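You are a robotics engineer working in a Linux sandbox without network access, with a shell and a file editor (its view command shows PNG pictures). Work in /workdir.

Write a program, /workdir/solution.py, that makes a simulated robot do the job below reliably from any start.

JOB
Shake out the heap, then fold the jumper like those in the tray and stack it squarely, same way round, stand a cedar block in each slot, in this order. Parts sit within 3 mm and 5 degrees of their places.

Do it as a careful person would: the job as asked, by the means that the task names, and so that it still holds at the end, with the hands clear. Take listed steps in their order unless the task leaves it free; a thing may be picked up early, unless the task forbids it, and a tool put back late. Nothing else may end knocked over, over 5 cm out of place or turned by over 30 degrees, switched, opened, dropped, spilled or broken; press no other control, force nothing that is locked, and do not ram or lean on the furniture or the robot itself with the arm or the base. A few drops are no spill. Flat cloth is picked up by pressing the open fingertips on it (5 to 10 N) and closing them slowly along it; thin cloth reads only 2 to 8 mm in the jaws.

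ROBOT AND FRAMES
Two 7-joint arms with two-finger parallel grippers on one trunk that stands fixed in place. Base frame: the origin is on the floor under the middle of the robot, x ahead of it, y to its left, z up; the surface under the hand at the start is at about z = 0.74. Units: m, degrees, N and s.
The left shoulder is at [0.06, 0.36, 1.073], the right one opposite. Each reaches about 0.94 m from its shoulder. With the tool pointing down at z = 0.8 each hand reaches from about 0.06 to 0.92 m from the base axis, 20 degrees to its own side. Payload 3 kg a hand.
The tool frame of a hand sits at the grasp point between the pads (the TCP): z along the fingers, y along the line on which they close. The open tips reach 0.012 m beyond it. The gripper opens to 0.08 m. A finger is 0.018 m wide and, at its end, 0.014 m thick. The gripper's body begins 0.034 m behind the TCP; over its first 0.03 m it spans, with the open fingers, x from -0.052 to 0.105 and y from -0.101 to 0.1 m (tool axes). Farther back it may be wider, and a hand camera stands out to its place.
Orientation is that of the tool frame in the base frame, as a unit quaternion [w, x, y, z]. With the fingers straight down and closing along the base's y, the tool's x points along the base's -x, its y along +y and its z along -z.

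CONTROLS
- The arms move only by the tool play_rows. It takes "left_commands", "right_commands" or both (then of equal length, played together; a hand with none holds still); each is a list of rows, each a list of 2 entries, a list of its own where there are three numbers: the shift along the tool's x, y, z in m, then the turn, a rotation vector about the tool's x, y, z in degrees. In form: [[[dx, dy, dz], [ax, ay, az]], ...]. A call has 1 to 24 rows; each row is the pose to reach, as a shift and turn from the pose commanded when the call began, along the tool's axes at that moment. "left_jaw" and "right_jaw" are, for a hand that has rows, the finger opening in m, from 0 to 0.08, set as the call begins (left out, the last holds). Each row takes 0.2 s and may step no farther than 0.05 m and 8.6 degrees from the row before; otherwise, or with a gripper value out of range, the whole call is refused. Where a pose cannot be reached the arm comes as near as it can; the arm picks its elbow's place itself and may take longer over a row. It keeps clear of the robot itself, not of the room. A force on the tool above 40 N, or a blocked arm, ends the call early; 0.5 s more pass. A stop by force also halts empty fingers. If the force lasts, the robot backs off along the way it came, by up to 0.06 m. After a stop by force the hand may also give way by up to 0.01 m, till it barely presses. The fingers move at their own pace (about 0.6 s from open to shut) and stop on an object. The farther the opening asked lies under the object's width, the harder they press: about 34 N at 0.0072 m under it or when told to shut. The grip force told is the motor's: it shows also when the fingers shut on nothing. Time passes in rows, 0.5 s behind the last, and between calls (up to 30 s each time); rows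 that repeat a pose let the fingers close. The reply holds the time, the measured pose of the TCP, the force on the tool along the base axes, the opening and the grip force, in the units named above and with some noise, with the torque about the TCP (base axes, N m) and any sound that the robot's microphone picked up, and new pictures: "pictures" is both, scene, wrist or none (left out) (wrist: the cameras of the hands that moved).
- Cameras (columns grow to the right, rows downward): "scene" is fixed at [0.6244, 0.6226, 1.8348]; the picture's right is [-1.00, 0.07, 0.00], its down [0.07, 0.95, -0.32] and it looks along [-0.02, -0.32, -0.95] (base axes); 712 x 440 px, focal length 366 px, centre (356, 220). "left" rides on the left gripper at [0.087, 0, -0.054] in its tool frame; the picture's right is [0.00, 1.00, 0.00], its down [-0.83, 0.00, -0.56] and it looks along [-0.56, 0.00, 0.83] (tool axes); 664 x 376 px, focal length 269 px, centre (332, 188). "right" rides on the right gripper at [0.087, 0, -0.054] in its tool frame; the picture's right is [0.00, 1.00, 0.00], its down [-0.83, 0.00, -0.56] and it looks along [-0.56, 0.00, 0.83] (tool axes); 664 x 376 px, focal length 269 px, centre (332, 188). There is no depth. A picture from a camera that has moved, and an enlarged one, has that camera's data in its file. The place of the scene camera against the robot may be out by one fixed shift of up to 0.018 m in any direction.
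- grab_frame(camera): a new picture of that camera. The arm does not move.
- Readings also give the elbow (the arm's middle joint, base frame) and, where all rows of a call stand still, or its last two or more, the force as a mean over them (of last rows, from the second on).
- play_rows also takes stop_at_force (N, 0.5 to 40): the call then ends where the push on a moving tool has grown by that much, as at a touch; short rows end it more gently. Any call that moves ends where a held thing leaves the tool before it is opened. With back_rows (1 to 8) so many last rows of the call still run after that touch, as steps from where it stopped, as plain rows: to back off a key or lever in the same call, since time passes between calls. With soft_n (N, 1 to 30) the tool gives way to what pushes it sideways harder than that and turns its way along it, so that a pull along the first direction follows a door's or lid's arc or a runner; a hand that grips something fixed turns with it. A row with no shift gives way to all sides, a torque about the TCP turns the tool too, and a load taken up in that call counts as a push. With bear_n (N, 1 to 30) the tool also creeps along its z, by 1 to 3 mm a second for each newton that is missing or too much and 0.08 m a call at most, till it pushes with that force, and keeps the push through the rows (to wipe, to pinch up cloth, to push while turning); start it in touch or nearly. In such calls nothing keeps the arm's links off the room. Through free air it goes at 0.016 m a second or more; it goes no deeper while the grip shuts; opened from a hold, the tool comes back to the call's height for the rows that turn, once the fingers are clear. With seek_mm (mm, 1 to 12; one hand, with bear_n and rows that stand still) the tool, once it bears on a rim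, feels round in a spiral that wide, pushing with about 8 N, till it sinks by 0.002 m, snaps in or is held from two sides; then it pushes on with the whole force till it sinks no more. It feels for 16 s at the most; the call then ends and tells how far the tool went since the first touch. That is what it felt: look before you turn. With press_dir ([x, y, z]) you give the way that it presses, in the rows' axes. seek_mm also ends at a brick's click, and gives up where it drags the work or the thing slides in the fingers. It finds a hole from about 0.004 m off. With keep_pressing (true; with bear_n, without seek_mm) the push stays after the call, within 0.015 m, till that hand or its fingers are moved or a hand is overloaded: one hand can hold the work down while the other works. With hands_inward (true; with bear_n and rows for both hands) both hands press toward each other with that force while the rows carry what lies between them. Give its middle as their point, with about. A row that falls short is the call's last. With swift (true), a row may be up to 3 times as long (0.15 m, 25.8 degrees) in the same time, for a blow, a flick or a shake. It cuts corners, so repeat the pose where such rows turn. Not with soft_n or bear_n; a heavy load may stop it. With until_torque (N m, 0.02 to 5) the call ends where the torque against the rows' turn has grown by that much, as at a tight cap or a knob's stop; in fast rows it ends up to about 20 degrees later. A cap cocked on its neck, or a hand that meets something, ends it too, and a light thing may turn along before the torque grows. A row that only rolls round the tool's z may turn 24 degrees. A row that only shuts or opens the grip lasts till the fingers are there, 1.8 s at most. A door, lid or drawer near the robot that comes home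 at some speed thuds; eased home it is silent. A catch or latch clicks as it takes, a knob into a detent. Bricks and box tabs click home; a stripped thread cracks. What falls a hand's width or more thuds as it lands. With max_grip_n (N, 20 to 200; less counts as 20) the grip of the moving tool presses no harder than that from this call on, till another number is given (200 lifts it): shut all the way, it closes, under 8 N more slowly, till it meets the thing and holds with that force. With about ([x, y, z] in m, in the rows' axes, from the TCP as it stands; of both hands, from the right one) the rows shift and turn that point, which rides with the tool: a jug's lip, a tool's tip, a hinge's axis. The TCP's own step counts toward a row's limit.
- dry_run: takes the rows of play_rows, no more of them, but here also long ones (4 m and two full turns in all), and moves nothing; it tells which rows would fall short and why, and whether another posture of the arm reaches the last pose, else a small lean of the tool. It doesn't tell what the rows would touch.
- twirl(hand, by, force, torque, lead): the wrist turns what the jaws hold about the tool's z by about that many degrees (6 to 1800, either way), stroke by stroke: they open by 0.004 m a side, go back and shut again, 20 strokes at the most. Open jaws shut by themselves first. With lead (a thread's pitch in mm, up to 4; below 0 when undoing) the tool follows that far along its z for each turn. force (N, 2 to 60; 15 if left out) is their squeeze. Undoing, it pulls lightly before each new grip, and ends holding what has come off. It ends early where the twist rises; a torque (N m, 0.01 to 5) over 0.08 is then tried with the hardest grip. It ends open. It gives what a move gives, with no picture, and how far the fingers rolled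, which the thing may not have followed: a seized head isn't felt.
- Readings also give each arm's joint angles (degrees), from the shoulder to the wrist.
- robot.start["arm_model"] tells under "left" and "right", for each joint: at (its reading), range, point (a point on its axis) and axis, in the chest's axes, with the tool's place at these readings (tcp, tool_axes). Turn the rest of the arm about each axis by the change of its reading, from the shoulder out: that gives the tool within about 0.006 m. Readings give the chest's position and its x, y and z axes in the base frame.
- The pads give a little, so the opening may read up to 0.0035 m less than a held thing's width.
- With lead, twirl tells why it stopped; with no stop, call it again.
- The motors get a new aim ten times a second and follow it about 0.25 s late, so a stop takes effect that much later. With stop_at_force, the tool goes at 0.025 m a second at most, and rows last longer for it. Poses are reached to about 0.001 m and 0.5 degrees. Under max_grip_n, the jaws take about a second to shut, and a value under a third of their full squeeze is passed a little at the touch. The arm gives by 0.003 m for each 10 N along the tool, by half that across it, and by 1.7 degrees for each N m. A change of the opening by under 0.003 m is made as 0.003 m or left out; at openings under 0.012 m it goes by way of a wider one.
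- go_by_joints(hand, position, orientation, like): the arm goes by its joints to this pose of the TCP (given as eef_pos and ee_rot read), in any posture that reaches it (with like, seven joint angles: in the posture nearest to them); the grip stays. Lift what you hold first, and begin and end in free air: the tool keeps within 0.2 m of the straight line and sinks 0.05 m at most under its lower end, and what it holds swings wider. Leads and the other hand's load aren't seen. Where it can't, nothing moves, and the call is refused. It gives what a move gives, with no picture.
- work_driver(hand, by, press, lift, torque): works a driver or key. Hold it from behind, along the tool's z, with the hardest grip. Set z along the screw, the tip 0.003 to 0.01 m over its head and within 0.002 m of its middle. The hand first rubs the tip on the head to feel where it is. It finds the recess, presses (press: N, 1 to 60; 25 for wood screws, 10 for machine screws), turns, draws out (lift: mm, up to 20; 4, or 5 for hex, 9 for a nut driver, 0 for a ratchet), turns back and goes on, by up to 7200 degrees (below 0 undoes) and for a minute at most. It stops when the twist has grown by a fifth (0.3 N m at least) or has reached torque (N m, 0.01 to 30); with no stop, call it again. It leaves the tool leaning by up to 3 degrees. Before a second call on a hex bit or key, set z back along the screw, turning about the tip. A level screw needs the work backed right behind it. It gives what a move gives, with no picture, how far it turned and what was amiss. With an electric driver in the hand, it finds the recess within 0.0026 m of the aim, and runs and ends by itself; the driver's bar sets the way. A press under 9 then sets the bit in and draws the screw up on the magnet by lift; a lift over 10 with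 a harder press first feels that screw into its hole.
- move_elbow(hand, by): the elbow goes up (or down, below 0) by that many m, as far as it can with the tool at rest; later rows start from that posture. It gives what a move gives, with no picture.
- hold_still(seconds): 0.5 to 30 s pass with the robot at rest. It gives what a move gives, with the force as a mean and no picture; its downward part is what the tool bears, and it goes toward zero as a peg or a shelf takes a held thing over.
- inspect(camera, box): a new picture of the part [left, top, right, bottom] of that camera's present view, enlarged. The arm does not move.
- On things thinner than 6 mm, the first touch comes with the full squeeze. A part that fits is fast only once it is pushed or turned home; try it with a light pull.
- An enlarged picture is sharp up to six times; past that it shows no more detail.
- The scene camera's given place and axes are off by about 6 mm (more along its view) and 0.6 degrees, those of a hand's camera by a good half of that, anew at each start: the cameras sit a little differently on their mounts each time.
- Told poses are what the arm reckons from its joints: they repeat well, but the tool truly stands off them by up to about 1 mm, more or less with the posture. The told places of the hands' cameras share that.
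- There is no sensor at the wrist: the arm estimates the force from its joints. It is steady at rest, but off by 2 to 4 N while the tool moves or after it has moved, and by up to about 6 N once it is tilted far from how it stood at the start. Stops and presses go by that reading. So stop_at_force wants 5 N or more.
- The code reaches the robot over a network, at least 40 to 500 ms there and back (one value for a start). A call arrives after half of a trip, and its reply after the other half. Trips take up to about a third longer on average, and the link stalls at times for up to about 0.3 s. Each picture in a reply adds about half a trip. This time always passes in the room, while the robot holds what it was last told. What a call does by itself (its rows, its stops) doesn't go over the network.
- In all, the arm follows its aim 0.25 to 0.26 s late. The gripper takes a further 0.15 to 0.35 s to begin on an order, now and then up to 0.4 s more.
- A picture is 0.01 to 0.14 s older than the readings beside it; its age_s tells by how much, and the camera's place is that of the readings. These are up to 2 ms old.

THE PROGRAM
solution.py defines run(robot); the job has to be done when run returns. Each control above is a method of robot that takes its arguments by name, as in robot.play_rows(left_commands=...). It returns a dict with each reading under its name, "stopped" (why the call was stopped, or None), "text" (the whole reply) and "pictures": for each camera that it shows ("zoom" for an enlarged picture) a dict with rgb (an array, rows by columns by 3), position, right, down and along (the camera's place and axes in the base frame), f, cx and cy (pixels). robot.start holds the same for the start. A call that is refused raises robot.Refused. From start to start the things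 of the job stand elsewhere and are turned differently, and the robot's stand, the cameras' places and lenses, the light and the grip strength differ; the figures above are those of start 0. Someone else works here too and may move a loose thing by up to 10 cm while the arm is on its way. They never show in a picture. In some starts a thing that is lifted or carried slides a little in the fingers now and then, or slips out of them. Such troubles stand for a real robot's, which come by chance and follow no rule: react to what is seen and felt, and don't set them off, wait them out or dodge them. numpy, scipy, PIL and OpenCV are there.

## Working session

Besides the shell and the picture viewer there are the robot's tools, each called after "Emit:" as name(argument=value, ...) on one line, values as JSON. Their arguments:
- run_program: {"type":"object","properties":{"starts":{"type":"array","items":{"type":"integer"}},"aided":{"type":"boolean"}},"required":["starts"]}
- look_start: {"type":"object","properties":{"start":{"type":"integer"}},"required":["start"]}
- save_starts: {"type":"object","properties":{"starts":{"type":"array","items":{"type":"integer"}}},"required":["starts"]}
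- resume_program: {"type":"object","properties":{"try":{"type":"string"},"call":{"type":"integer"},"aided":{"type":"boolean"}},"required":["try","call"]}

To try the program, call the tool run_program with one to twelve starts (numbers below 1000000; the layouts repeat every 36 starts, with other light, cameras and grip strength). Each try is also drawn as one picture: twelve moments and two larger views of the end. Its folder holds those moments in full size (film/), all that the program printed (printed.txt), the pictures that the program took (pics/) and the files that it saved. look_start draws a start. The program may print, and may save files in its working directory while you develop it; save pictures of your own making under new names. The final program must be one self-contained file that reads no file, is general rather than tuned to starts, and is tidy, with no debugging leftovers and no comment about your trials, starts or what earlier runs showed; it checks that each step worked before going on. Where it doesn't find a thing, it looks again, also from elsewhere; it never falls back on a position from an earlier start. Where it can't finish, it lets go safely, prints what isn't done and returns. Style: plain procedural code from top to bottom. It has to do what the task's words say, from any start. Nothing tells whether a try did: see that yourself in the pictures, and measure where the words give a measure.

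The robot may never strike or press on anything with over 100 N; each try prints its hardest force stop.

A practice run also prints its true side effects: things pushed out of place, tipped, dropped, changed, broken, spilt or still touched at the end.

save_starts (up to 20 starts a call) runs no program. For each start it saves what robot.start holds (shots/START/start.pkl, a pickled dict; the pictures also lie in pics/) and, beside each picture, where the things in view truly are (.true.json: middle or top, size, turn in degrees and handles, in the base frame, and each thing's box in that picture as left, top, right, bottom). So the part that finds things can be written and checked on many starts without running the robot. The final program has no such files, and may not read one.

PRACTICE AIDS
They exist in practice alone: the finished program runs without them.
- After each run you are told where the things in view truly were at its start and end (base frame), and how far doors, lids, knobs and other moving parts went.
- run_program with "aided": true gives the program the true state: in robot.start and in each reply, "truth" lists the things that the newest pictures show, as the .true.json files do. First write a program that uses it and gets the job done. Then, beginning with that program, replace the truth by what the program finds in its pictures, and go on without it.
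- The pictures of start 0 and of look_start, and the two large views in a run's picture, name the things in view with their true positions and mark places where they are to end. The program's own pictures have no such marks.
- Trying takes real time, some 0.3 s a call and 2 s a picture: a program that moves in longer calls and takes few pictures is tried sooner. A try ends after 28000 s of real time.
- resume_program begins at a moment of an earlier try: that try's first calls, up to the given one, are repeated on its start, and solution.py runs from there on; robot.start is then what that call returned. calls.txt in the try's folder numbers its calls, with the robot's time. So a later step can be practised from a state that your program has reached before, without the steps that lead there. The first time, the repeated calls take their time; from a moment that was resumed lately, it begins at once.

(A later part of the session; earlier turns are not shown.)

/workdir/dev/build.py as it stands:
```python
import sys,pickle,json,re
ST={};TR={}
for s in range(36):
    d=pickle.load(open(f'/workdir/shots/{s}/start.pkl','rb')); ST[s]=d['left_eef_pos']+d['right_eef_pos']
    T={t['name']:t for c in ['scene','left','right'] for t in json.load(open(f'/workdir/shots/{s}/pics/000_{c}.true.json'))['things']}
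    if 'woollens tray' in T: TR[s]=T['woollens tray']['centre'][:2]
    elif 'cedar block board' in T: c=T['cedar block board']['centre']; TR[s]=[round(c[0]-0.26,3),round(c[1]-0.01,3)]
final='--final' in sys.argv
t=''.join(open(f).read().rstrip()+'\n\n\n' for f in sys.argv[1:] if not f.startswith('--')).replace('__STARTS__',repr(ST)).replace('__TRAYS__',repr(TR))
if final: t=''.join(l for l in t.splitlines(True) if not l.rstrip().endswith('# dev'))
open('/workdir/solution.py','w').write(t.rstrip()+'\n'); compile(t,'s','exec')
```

View /workdir/view/a.png

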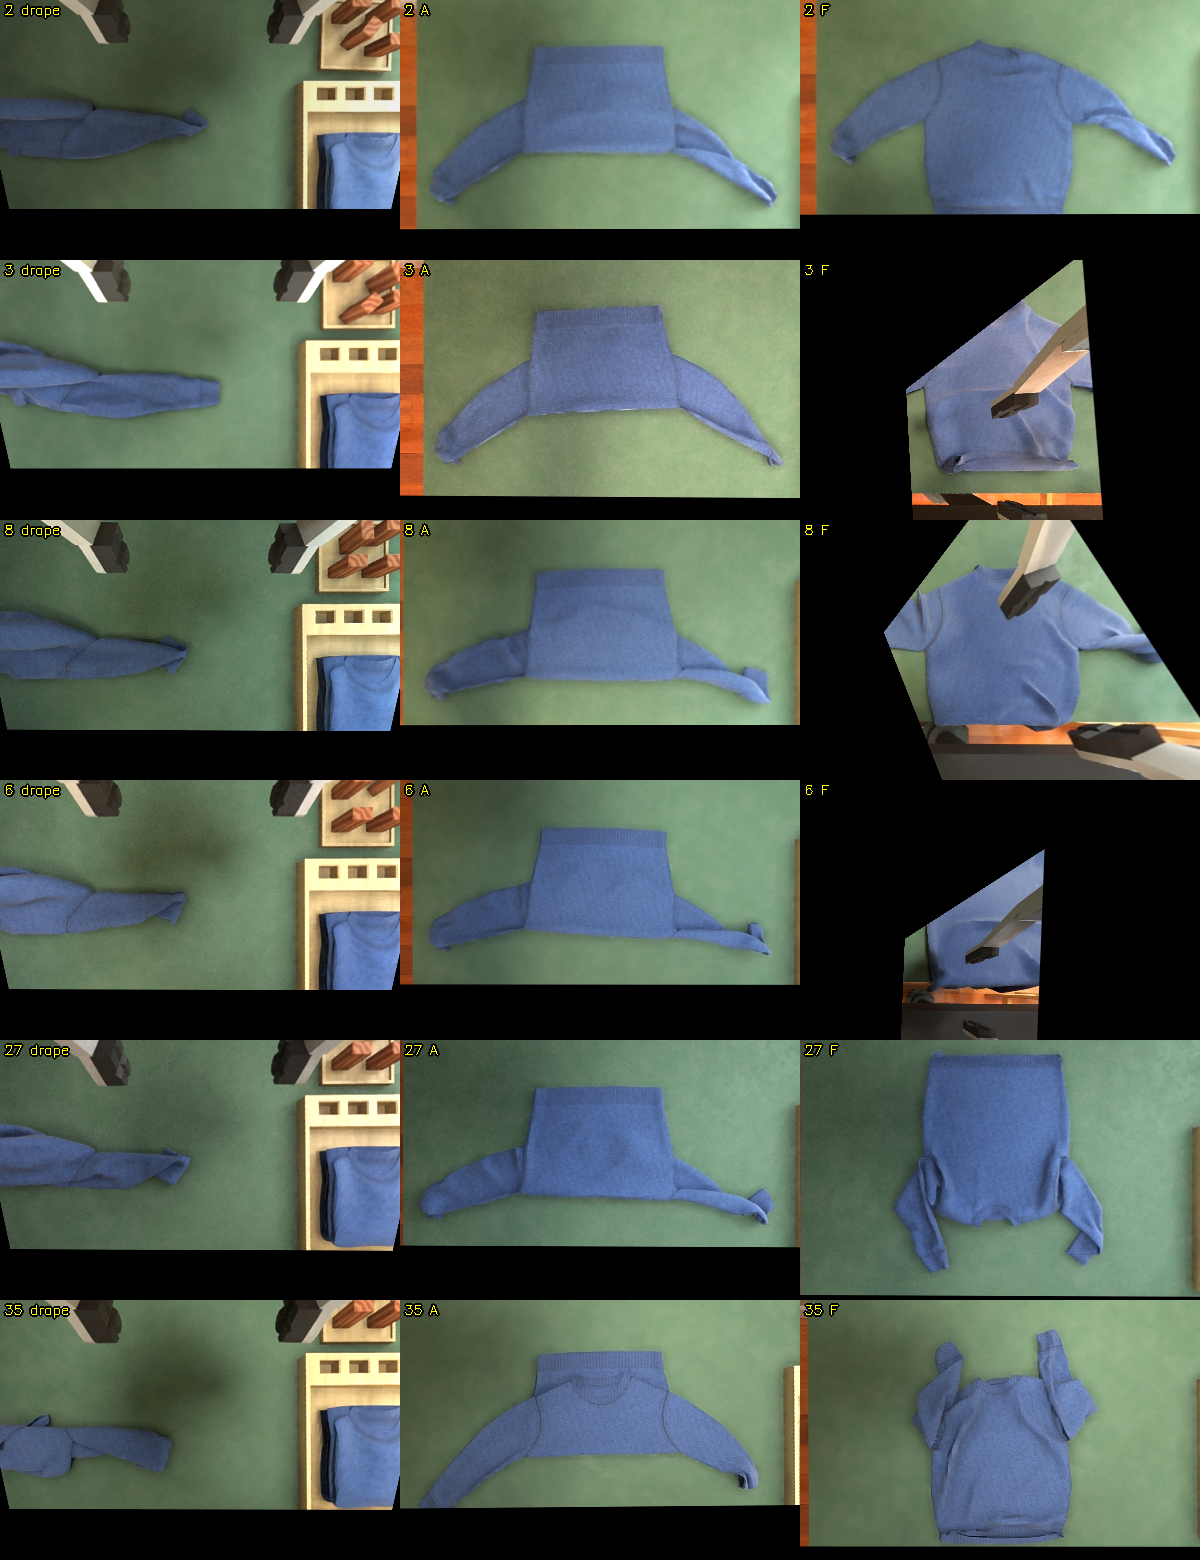

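```bash
cd /workdir && ls . src dev runs | head -120 && cat dev/b.sh && cat src/core.py
```

```text
.:
dev
pics
runs
shots
solution.py
src
start0
tmp
view

dev:
b.sh
build.py
exp3.py
exp4.py
exp5.py
exp6.py
exp_common.py
fake.py
lib0.py
lint.py
mont.py
snaps.py
tr.sh
vis.py

runs:
003_start3
004_start3
005_start2
005_start3
005_start7
005_start8
006_start10
006_start14
006_start2
006_start20
006_start27
006_start3
006_start31
006_start35
006_start4
006_start6
006_start8
006_start9
007_start18
007_start30
007_start8
007_start9
008_start12
008_start13
008_start15
008_start2
008_start34
008_start4
009_start13
009_start15
009_start2
009_start34
009_start4
010_start0
010_start1
010_start11
010_start13
010_start17
010_start18
010_start21
010_start22
010_start28
010_start9

src:
blocks.py
blockvision.py
clothvision.py
core.py
survey.py
tray.py
#!/bin/bash
cd /workdir; python3 dev/build.py src/core.py src/tray.py src/survey.py "$@"
import cv2
import numpy as np
from scipy import ndimage
from scipy.optimize import least_squares, minimize
from scipy.spatial.transform import Rotation

HANDS = ("left", "right")
SIDE = {"left": 1.0, "right": -1.0}
OTHER = {"left": "right", "right": "left"}
SHOULDER = {"left": np.array([0.06, 0.36, 1.073]), "right": np.array([0.06, -0.36, 1.073])}
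ARM_SPAN = (0.235, 0.697)               # shoulder to wrist: nearly folded, nearly straight
TABLE = 0.74
TOUCH = TABLE + 0.012                   # the TCP with the fingertips on the table
CAMERA_ON_HAND = np.array([0.087, 0.0, -0.054])
HAND_BODY = np.array([[x, y, -0.034] for x in (-0.052, 0.105) for y in (-0.05, 0.05)])
CELL = 0.002                            # the mesh of a map of the table
FINGERS_DOWN = Rotation.from_matrix(np.diag([-1.0, 1.0, -1.0]))

STATE = {}                              # the robot, its last reply and what has been measured


class Trouble(Exception):
    """A step did not work."""


def attempt(step, *arguments):
    """Runs a step that may fail without harm; tells whether it worked."""
    try:
        step(*arguments)
        return True
    except Trouble as trouble:
        log("attempt", step.__name__, trouble)  # dev
        return False


# ---------------------------------------------------------------- poses
# A pose is [x, y, z, yaw, lean x, lean y]. Yaw is the way the hand's camera faces; the jaws
# close across it. The lean points where the fingers point, its length is the tilt in degrees.

def unit(v):
    v = np.asarray(v, float)
    return v / np.maximum(np.linalg.norm(v, axis=-1, keepdims=True), 1e-9)


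def heading(degrees):
    return np.array([np.cos(np.radians(degrees)), np.sin(np.radians(degrees))])


def bearing(v):
    return float(np.degrees(np.arctan2(v[1], v[0])))


def across(v):
    return np.array([-v[1], v[0]])


def wrap(angle, period=360.0):
    return (angle + period / 2) % period - period / 2


def make_pose(xy, z, yaw=0.0, lean=(0.0, 0.0)):
    return np.array([xy[0], xy[1], z, yaw, lean[0], lean[1]], float)


def shifted(pose, dx=0.0, dy=0.0, dz=0.0):
    return pose + np.array([dx, dy, dz, 0.0, 0.0, 0.0])


def at_height(pose, z):
    return shifted(pose, dz=z - pose[2])


def rotation(poses):
    yaw, x, y = np.asarray(poses)[..., 3:].T
    lean = Rotation.from_rotvec(np.array([y, -x, 0 * x]).T, degrees=True)
    return lean * Rotation.from_rotvec(np.array([0 * x, 0 * x, yaw]).T, degrees=True) * FINGERS_DOWN


def reading(hand, name):
    return np.array(STATE["reply"][hand + "_" + name], float)


def tool_turn(hand):
    return Rotation.from_quat(np.roll(reading(hand, "ee_rot"), -1))


def pose_of(hand):
    axes = tool_turn(hand).as_matrix()
    lean = unit(axes[:2, 2]) * np.degrees(np.arccos(np.clip(-axes[2, 2], -1, 1)))
    upright = Rotation.from_rotvec([-lean[1], lean[0], 0.0], degrees=True).as_matrix() @ axes
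    last = STATE["yaw"][hand]
    position = reading(hand, "eef_pos")
    return make_pose(position, position[2], last + wrap(bearing(-upright[:2, 0]) - last), lean)


def stretch(hand, poses):
    """How far the wrist is from the shoulder with the tool at these poses."""
    tilt = np.radians(np.linalg.norm(poses[..., 4:], axis=-1, keepdims=True))
    fingers = np.concatenate([unit(poses[..., 4:]) * np.sin(tilt), -np.cos(tilt)], -1)
    flange = poses[..., :3] - 0.207 * fingers - SHOULDER[hand]
    along = (flange * fingers).sum(-1)
    return np.hypot(along, np.linalg.norm(flange - along[..., None] * fingers, axis=-1) - 0.088)


def overreach(hand, poses):
    """How far these poses lie outside of what the arm can reach."""
    span = stretch(hand, np.asarray(poses))
    return np.maximum(np.maximum(span - ARM_SPAN[1], ARM_SPAN[0] - span), 0.0)


def within_reach(hand, poses, way=None):
    """The poses, leaned out or in (or along a given way) as far as the arm needs."""
    flat = np.atleast_2d(poses)
    outward = unit(flat[:, :2] - SHOULDER[hand][:2])
    way = outward if way is None else unit(way) * np.sign(outward @ way + 1e-9)[:, None]
    way = way * np.where(stretch(hand, flat) < ARM_SPAN[0], -1.0, 1.0)[:, None]
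    tilts = np.arange(0.0, 80.0, 0.5)
    tried = np.repeat(flat[:, None], len(tilts), 1)
    tried[..., 4:] += way[:, None] * tilts[:, None]
    best = np.argmin(overreach(hand, tried) + 1e-4 * tilts, axis=1)
    return tried[np.arange(len(flat)), best].reshape(np.shape(poses))


def body_height(pose):
    """The height of the lowest corner of the gripper's body."""
    return pose[2] + rotation(pose).apply(HAND_BODY)[:, 2].min()


def wrist_room(hand, xy, yaw):
    """Degrees left before the wrist's last joint meets its stop."""
    middle = bearing(np.asarray(xy[:2]) - SHOULDER[hand][:2]) - 45.0 * SIDE[hand]
    return 164.0 - abs(yaw - middle)


def jaw_yaws(hand, xy, closing, near=0.0):
    """The yaws at which the jaws close along this line, the nearest to a preferred yaw first."""
    options = [wrap(bearing(closing) - 90.0, 180.0) + 180.0 * k for k in (-1, 0, 1)]
    return sorted((y for y in options if wrist_room(hand, xy, y) > 20), key=lambda y: abs(y - near))


def tool_at(hand, angles):
    """The place and the axes of the tool at these joint angles."""
    model = STATE["robot"].start["arm_model"][hand]
    place, axes = np.array(model["tcp"]), np.array(model["tool_axes"]).T
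    turns = np.array(model["axis"]) * (np.asarray(angles) - model["at"])[:, None]
    for point, turn in zip(model["point"][::-1], Rotation.from_rotvec(turns, degrees=True).as_matrix()[::-1]):
        place, axes = point + turn @ (place - point), turn @ axes
    return place + [0.0, 0.0, SHOULDER[hand][2]], axes


def easy_posture(hand, pose):
    """Joint angles for this pose with the elbow up and in one plane with the fingers."""
    facing = bearing(pose[:2] - SHOULDER[hand][:2])
    guess = np.array([-SIDE[hand] * facing, 20, 0, 110, 0, 45, SIDE[hand] * (pose[3] - facing)])
    wanted = rotation(pose).as_matrix()

    def misfit(angles):
        place, axes = tool_at(hand, angles)
        return np.r_[1000 * (place - pose[:3]), 100 * (axes - wanted).ravel(),
                     0.1 * angles[4], 0.05 * angles[2], 0.002 * (angles - guess)]

    return least_squares(misfit, guess, method="lm", max_nfev=200).x


# ---------------------------------------------------------------- moving

def take(reply):
    STATE["reply"] = {**STATE["reply"], "pictures": {}, **reply}
    return reply


def play(paths, jaw=None, **options):
    """One call: a list of poses for each hand, one a row; None keeps the hand where it is."""
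    for hand, path in paths.items():
        origin, back = reading(hand, "eef_pos"), tool_turn(hand).inv()
        options[hand + "_commands"] = [
            [[0.0] * 3, [0.0] * 3] if pose is None else
            [back.apply(pose[:3] - origin).tolist(),
             (back * rotation(pose)).as_rotvec(degrees=True).tolist()] for pose in path]
        if jaw and hand in jaw:
            options[hand + "_jaw"] = float(jaw[hand])
    reply = take(STATE["robot"].play_rows(**options))
    for hand in paths:
        STATE["yaw"][hand] = unwound_yaw(hand)
    trace(paths, options)  # dev
    return reply


def unwound_yaw(hand):
    """The hand's yaw, counted on the turn that the wrist is on."""
    STATE["yaw"][hand] = bearing(reading(hand, "eef_pos") - SHOULDER[hand]) - 45.0 * SIDE[hand]
    return pose_of(hand)[3]


def between(poses, places):
    return np.stack([np.interp(places, np.arange(len(poses)), column) for column in poses.T], -1)


def plan(goals, step):
    """Evenly paced rows through each hand's poses, and for each row how many it has passed."""
    legs = max(len(poses) for poses in goals.values())
    fine = np.linspace(0, legs, 30 * legs + 1)
    ways = {hand: within_reach(hand, between(np.array([pose_of(hand)] + list(poses)), fine))
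            for hand, poses in goals.items()}
    cost = np.full(len(fine) - 1, 1e-6)
    for hand, way in ways.items():
        way[0] = pose_of(hand)
        turns = rotation(way)
        cost = np.maximum(cost, np.linalg.norm(np.diff(way[:, :3], axis=0), axis=1) / step)
        cost = np.maximum(cost, np.degrees((turns[:-1].inv() * turns[1:]).magnitude()) / 7.6)
    total = np.r_[0.0, np.cumsum(cost)]
    marks = np.linspace(0, total[-1], int(np.ceil(total[-1])) + 1)[1:]
    places = np.interp(marks, total, np.arange(len(total)))
    return {hand: between(way, places) for hand, way in ways.items()}, (places / 30).astype(int)


def arrived(hand, pose):
    turn = np.degrees((tool_turn(hand).inv() * rotation(pose)).magnitude())
    return np.linalg.norm(reading(hand, "eef_pos") - pose[:3]) < 0.007 and turn < 4.0


def move(goals, step=0.045, hold=0, jaw=None, **options):
    """Takes each hand through its poses, in step with the other; a touch that is asked for ends the move."""
    goals = {hand: list(np.atleast_2d(poses)) for hand, poses in goals.items()}
    setbacks = 0
    while True:
        paths, passed = plan(goals, step)
        last = len(passed) + hold <= 24
        count = len(passed) if last else min(24, (len(passed) + 1) // 2)
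        part = {h: list(path[:count]) + [path[-1]] * (hold * last) for h, path in paths.items()}
        asked = {name: value for name, value in options.items() if last or name != "pictures"}
        reply = play(part, jaw, **asked)
        if reply["stopped"]:
            if "stop_at_force" in options:
                return reply
            raise Trouble(reply["stopped"].split(";")[0])
        if all(arrived(hand, path[-1]) for hand, path in part.items()):
            if last:
                return reply
            done = passed[count - 1]
        else:
            setbacks += 1
            if setbacks > 3:
                raise Trouble("an arm cannot follow its way")
            gaps = sum(np.linalg.norm(paths[h][:count, :3] - pose_of(h)[:3], axis=1) for h in paths)
            done = passed[np.argmin(gaps)]
        goals = {hand: poses[min(done, len(poses) - 1):] for hand, poses in goals.items()}


def travel(hand, pose):
    """Takes a hand through free air to this pose, and its arm into an easy posture."""
    pose = within_reach(hand, pose)
    try:
        take(STATE["robot"].go_by_joints(
            hand=hand, position=pose[:3].tolist(), orientation=np.roll(rotation(pose).as_quat(), 1).tolist(),
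            like=easy_posture(hand, pose).tolist()))
        STATE["yaw"][hand] = unwound_yaw(hand)
        trace({hand: []}, {"goal": np.round(pose, 3).tolist(), "like": np.round(easy_posture(hand, pose)).astype(int).tolist()})  # dev
    except STATE["robot"].Refused:
        log("refused", hand, pose)  # dev
        pass
    if not arrived(hand, pose):
        move({hand: pose})


def set_jaws(jaw, rows=1, **options):
    return play({hand: [None] * rows for hand in jaw}, jaw, **options)


def arc(start, end, rise, count=10):
    """Poses on a bow from start to end."""
    angles = np.pi * np.arange(1, count + 1) / count
    shares = 0.5 * angles / np.pi + 0.25 * (1 - np.cos(angles))
    return [shifted(start + (end - start) * s, dz=rise * np.sin(a)) for s, a in zip(shares, angles)]


def rest_pose(hand):
    return make_pose((0.40, STATE["middle"] + 0.5 * SIDE[hand]), 1.1)


# ---------------------------------------------------------------- looking

def project(picture, points):
    d = np.asarray(points, float) - picture["position"]
    depth = np.maximum(d @ picture["along"], 1e-3)
    return np.stack([picture["cx"] + picture["f"] * (d @ picture["right"]) / depth,
                     picture["cy"] + picture["f"] * (d @ picture["down"]) / depth], -1)


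def sample(picture, image, points):
    """What an image of this picture's size holds at these points in the room; 0 outside it."""
    u, v = np.moveaxis(project(picture, points) - 0.5, -1, 0)
    return ndimage.map_coordinates(np.asarray(image, np.float32), [v, u], order=1, output=float)


def in_view(picture, points):
    """Whether these points show in a hand's picture, clear of its border and of the fingers."""
    u, v = np.moveaxis(project(picture, points), -1, 0)
    height, width = picture["rgb"].shape[:2]
    return (u > 4) & (u < width - 4) & (v > 4) & (v < 0.67 * height)


def corrected(picture, mount):
    """The picture with its camera shifted (m) and turned (radians) on its mount."""
    axes = np.array([picture["right"], picture["down"], picture["along"]])
    right, down, along = Rotation.from_rotvec(mount[3:]).as_matrix().T @ axes
    return dict(picture, position=picture["position"] + mount[:3] @ axes, right=right, down=down, along=along)


def grid(centre, half, z, cell):
    xs = centre[0] + np.arange(-half[0], half[0], cell)
    ys = centre[1] + np.arange(-half[1], half[1], cell)
    x, y = np.meshgrid(xs, ys, indexing="ij")
    return np.stack([x, y, np.full_like(x, z)], -1)


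def log_colours(picture):
    return np.moveaxis(np.log(cv2.GaussianBlur(picture["rgb"].astype(np.float32), (0, 0), 0.8) + 4.0), -1, 0)


def is_blue(picture):
    r, g, b = log_colours(picture)
    return np.minimum(b - g, 0.5 * (b - r)) > 0.07


def is_green(picture):
    r, g, b = log_colours(picture)
    return (g - r > 0.03) & (g - b > 0.0)


def redness(picture):
    r, g, b = log_colours(picture)
    return r - 1.5 * g + 0.5 * b


def view_pose(hand, xy, height, yaw=0.0):
    """A pose from which the hand's camera sees this place from above, clear of the fingers."""
    poses = []
    for pitch in range(-24, 40, 2):
        pose = make_pose((0, 0), 0, yaw, heading(yaw) * pitch)
        back = heading(yaw) * height * np.tan(np.radians(pitch + 24))
        pose[:3] = np.r_[np.asarray(xy[:2]) - back, TABLE + height] - rotation(pose).apply(CAMERA_ON_HAND)
        poses.append(pose)
    return poses[np.argmin(overreach(hand, poses))]


def picture_of(hand):
    """The hand's picture at this moment."""
    if hand not in STATE["reply"]["pictures"]:
        take(STATE["robot"].grab_frame(camera=hand))
    return corrected(STATE["reply"]["pictures"][hand], STATE["mount"][hand])


def look(hand, xy, height, yaw=0.0):
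    """A picture of this place from above."""
    pose = view_pose(hand, xy, height, yaw)
    above = at_height(pose_of(hand), max(pose_of(hand)[2], min(pose[2], 0.92)))
    move({hand: [above, pose]}, hold=1, jaw={hand: 0.08}, pictures="wrist")
    snap(picture_of(hand))  # dev
    return picture_of(hand)
```

```bash
cd /workdir && cat src/clothvision.py && cat src/survey.py && cat dev/exp_common.py && cat dev/exp6.py
```

```text
# ---------------------------------------------------------------- seeing the jumper
# The jumper's own x runs from its collar to its hem. A map is a grid of points and a mask.

LENGTH = 0.345
FLANK = np.array([[0.035, 0.155], [0.135, 0.15], [LENGTH, 0.128]])      # shoulder, armpit, hem corner


def cloth_map(picture, centre, half=(0.3, 0.5)):
    """The largest blue patch on the table, outside the tray."""
    points = grid(centre, half, TABLE + 0.004, CELL)
    blue = (sample(picture, is_blue(picture), points) > 0.5) & (points[..., 0] < STATE["home"][0] + 0.58)
    blue &= (abs(own(STATE["tray"], points)) > TRAY_HALF + 0.01).any(-1)
    labels = ndimage.label(ndimage.binary_closing(ndimage.binary_opening(blue), iterations=2))[0]
    sizes = np.bincount(labels.ravel(), minlength=2)[1:]
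    if sizes.max() * CELL ** 2 < 0.006:
        raise Trouble("the jumper is not to be seen")
    return points[..., :2], labels == np.argmax(sizes) + 1


def cloth_tip(cloth, way):
    """The narrow end that sticks out most this way: a point just inside it, and where it points."""
    points, mask = cloth
    inside = ndimage.distance_transform_edt(mask) * CELL
    radius = min(0.03, 0.8 * inside.max())
    reached = ndimage.distance_transform_edt(inside < radius) * CELL <= radius
    depth = np.zeros(mask.shape)
    for k in range(200):
        depth += CELL * (mask & ~reached)
        shape = cv2.getStructuringElement((cv2.MORPH_CROSS, cv2.MORPH_RECT)[k % 2], (3, 3))
        reached = (cv2.dilate(reached.astype(np.uint8), shape) > 0) & mask
    labels, count = ndimage.label(depth > 0, np.ones((3, 3)))
    ends = []
    for k in range(1, count + 1):
        part, deep = points[labels == k], depth[labels == k]
        end = part[deep > deep.max() - 0.022].mean(0)
        ends.append((end @ way + 3 * min(deep.max(), 0.03), end))
    if not ends:
        raise Trouble("no end of the jumper sticks out")
    end = max(ends, key=lambda scored: scored[0])[1]
    return end, unit(end - points[mask & (np.linalg.norm(points - end, axis=-1) < 0.07)].mean(0))


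def hem_corners(cloth):
    """The corners of the edge that lies nearest to the robot, for each hand."""
    points = cloth[0][cloth[1]]
    points = points[abs(points[:, 1] - points[:, 1].mean()) < 0.17]
    points = points[points[:, 0] < points[:, 0].min() + 0.07]
    return {hand: points[np.argmax(SIDE[hand] * points[:, 1] - points[:, 0])] for hand in HANDS}


def body_outline():
    """Points on the flat body's outline, clear of the collar and the sleeves."""
    lines = [((0.014, 0.07), (0.032, 0.135)), ((0.16, 0.147), (0.33, 0.13)), ((LENGTH, 0.11), (LENGTH, 0.005))]
    half = np.concatenate([np.linspace(a, b, 12) for a, b in lines])
    return np.concatenate([half, half * [1, -1]])


def fit_body(cloth, guess):
    """The place of the flat jumper, and how far each point of its outline is from the cloth's edge."""
    points, mask = cloth
    distance = (ndimage.distance_transform_edt(~mask) - ndimage.distance_transform_edt(mask)) * CELL

    def misfit(place):
        return ndimage.map_coordinates(distance, (placed(place, body_outline()) - points[0, 0]).T / CELL,
                                       order=1, mode="nearest")

    for tolerance in (0.02, 0.004):
        guess = least_squares(misfit, guess, loss="cauchy", f_scale=tolerance, x_scale=[0.01, 0.01, 3.0]).x
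    return guess, misfit(guess)


def front_seam(picture, collar):
    """How clearly the deep seam of the collar's front shows; the collar's x points into the body."""
    grey = np.log(picture["rgb"].astype(np.float32).sum(-1) + 10.0)
    angles = np.radians(np.linspace(-55, 55, 45))
    radii = 0.05 + np.arange(-0.007, 0.0071, 0.0005)
    rays = np.stack([np.cos(angles), np.sin(angles), 0 * angles], -1)[:, None] * radii[:, None]
    best = 0.0
    for x in np.arange(-0.014, 0.01, 0.001):
        for y in np.arange(-0.01, 0.011, 0.0025):
            shades = sample(picture, grey, placed(collar, rays + [x, y, TABLE + 0.004]))
            dip = np.minimum(shades[:, 8:11].mean(1), shades[:, 18:21].mean(1)) - shades[:, 13:16].mean(1)
            best = max(best, np.percentile(dip, 35))
    return best
def blue_patches(picture, centre, half, z):
    """The blue patches at this height, the largest first: their points and the share of table around."""
    points = grid(centre, half, z, CELL)
    labels, count = ndimage.label(ndimage.binary_opening(sample(picture, is_blue(picture), points) > 0.5))
    green = sample(picture, is_green(picture), points)
    sizes = np.bincount(labels.ravel())[1:] * CELL ** 2
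    patches = []
    for k in np.argsort(-sizes)[:(sizes > 0.003).sum()]:
        gap = ndimage.distance_transform_edt(labels != k + 1) * CELL
        patches.append((points[labels == k + 1][:, :2], green[(gap > 0.008) & (gap < 0.018)].mean()))
    return patches


def box_around(points, turn=0.0):
    """The place and the size of the smallest rectangle round the points, turned near the given turn."""
    angle = cv2.minAreaRect((1000 * points).astype(np.float32))[2]
    place = np.array([0.0, 0.0, turn + wrap(angle - turn, 90.0)])
    low, high = np.percentile(own(place, points), [0.2, 99.8], axis=0)
    return np.r_[placed(place, (low + high) / 2), place[2]], high - low + CELL


def pile_in(picture, centre, half):
    """The place of a blue square that lies on wood, or None."""
    for points, green in blue_patches(picture, centre, half, PILE_TOP - 0.008):
        place, size = box_around(points)
        if green < 0.4 and (abs(size - 0.2) < 0.05).all() and len(points) * CELL ** 2 > 0.7 * size.prod():
            return place
    return None


def find_tray():
    """Finds the tray by its pile, and by the tray's edges how the right camera sits on its mount."""
    for spot in ((0.45, -0.36), (0.45, -0.05), (0.45, -0.65), (0.55, 0.2)):
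        pile = pile_in(look("right", spot, 0.55), spot, (0.3, 0.5))
        if pile is None:
            continue
        pictures = [look("right", pile[:2] + [0.02, 0.0], 0.45)]
        pile = pile_in(pictures[0], pile, (0.25, 0.25))
        if pile is None:
            continue
        tray, _, support = fit_tray(pictures, np.r_[placed(pile, (0.025, 0.0)), pile[2]])
        if support > 60:
            pictures += [look("right", placed(tray, (0.135, 0.0)), 0.22, yaw) for yaw in (-70.0, 90.0)]
            STATE["tray"], STATE["mount"]["right"], _ = fit_tray(pictures, tray, calibrate=True)
            bar = placed(tray, [[x, y, TRAY_TOP] for x in (0.112, 0.154) for y in np.linspace(-0.1, 0.1, 20)])
            STATE["wood"] = np.median([sample(picture, redness(picture), bar) for picture in pictures])
            log("tray", tray, support, STATE["tray"], STATE["mount"]["right"], _)  # dev
            return
    raise Trouble("the tray is not to be seen")


def check_tray():
    """Looks at the tray again; gives the picture and the place of the pile in it."""
    for height in (0.42, 0.55):
        picture = look("right", STATE["tray"][:2], height)
        pile = pile_in(picture, STATE["tray"], (0.3, 0.3))
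        guesses = [STATE["tray"]] + ([] if pile is None else [np.r_[placed(pile, (0.025, 0.0)), pile[2]]])
        tray, _, support = max((fit_tray([picture], guess) for guess in guesses), key=lambda fit: fit[2])
        log("check tray", tray, support, pile)  # dev
        if support > 60:
            STATE["tray"] = tray
            return picture, pile
    raise Trouble("the tray is no longer to be seen")


def slide_tray(goal):
    """Slides the tray sideways to a place, with the open fingers against its wall."""
    for _ in range(4):
        tray = STATE["tray"]
        shift = goal[:2] - tray[:2]
        if abs(own(tray, goal[:2])[1]) < 0.012 and abs(wrap(goal[2] - tray[2])) < 6:
            return
        side = -np.sign(own(tray, goal[:2])[1])
        start, end = (make_pose(placed(place, (0.0, side * (TRAY_HALF[1] + gap))), TABLE + 0.022, place[2] + 90 * side,
                                heading(place[2] - 90 * side) * 25) for place, gap in ((tray, 0.03), (goal, 0.012)))
        end[0] = start[0] + np.clip(end[0] - start[0], -0.2 * abs(shift[1]), 0.2 * abs(shift[1]))
        travel("right", at_height(start, 0.95))
        move({"right": at_height(start, TABLE + 0.06)}, jaw={"right": 0.08})
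        if not move({"right": start}, stop_at_force=10)["stopped"]:
            move({"right": end}, step=0.012, hold=1)
            STATE["tray"] = np.r_[end[:2] - placed([0, 0, goal[2]], (0.0, side * (TRAY_HALF[1] + 0.012))), goal[2]]
        back = shifted(pose_of("right"), dy=0.02 * side)
        move({"right": [back, at_height(back, 0.95)]})
        check_tray()
    raise Trouble("the tray does not slide to its place")
import time, json, pickle
STARTS=__STARTS__
def fmt(x):
    if isinstance(x,np.ndarray): return str(np.round(x,4).tolist())
    if isinstance(x,(float,np.floating)): return '%.4f'%x
    if isinstance(x,dict): return '{'+', '.join('%s: %s'%(k,fmt(v)) for k,v in x.items())+'}'
    if isinstance(x,(list,tuple)): return '['+', '.join(fmt(v) for v in x)+']'
    return str(x)
def log(*a):
    with open('log.txt','a') as f: f.write('%6.1f %s\n'%(STATE['reply']['t'],' '.join(fmt(x) for x in a)))
def which(robot):
    p=np.array(robot.start['left_eef_pos']+robot.start['right_eef_pos'])
    return min(STARTS,key=lambda s:np.abs(np.array(STARTS[s])-p).sum())
def thing(name,r=None): return [t for t in (r or STATE['reply']).get('truth',[]) if t['name']==name]
def trace(paths,options):
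    r=STATE['reply']; STATE['calls']=STATE.get('calls',0)+1
    short=[l for l in r['text'].split('\n') if 'out of reach' in l or 'sound' in l]
    import sys; f=sys._getframe(2); names=[]
    while f and len(names)<3: names.append(f.f_code.co_name); f=f.f_back
    with open('trace.txt','a') as o:
        o.write('%3d %6.1f %s n%d %s'%(STATE['calls'],r['t'],'<'.join(names),len(next(iter(paths.values()))),{k:v for k,v in options.items() if 'commands' not in k}))
        for h in paths: o.write(' | %s %s F%s w%.4f q%s'%(h[0],np.round(pose_of(h),3).tolist()[:3]+np.round(pose_of(h)[3:]).astype(int).tolist(),r[h+'_ft_force'],r[h+'_width'],np.round(r[h+'_joint angles']).astype(int).tolist()))
        o.write(' %s %s\n'%('STOP '+r['stopped'][:110] if r['stopped'] else '','SHORT %s'%short if short else ''))
def rep(tag):
    r=STATE['reply']; log(tag,r['stopped'],*[f"{h[0]}:{r[h+'_eef_pos']} F{r[h+'_ft_force']} w{r[h+'_width']}" for h in HANDS])
def snap(pic,tag=None,**more):
    import sys
    f=sys._getframe(1)
    while tag is None:
        if f.f_code.co_name not in ('look','<listcomp>','<dictcomp>'): tag=f.f_code.co_name
        f=f.f_back
    k=STATE['snap']=STATE.get('snap',0)+1
    pickle.dump(dict(more,tag=tag,pic=pic,truth=STATE['reply'].get('truth'),t=STATE['reply']['t'],tray=STATE.get('tray'),poses={h:pose_of(h) for h in HANDS}),open('snap%03d_%s.pkl'%(k,tag),'wb'))
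def run(robot):
    STATE.update(robot=robot,reply=robot.start,yaw={'left':0.0,'right':0.0},mount={h:np.zeros(6) for h in HANDS}); t0=time.time()
    try:
        find_tray(); STATE['home']=STATE['tray'].copy(); x0,y0=STATE['tray'][:2]
        STATE['middle']=float(np.clip(0,y0+0.44,y0+0.52))
        pic=look('left',(x0+0.3,y0+0.74),0.45); look('left',(x0+0.3,y0+0.68),0.25); travel('left',rest_pose('left'))
        if y0<-0.44: slide_tray(np.r_[x0,-0.41,0.0])
        STATE['pile']=check_tray()[1]; log('pile',STATE['pile'],thing('folded jumper'))
        stand_blocks()
        slide_tray(STATE['home'])
        travel('right',rest_pose('right'))
    except Exception:
        import traceback; print(traceback.format_exc()[-700:])
    print('t',STATE['reply']['t'],'real',int(time.time()-t0))
```

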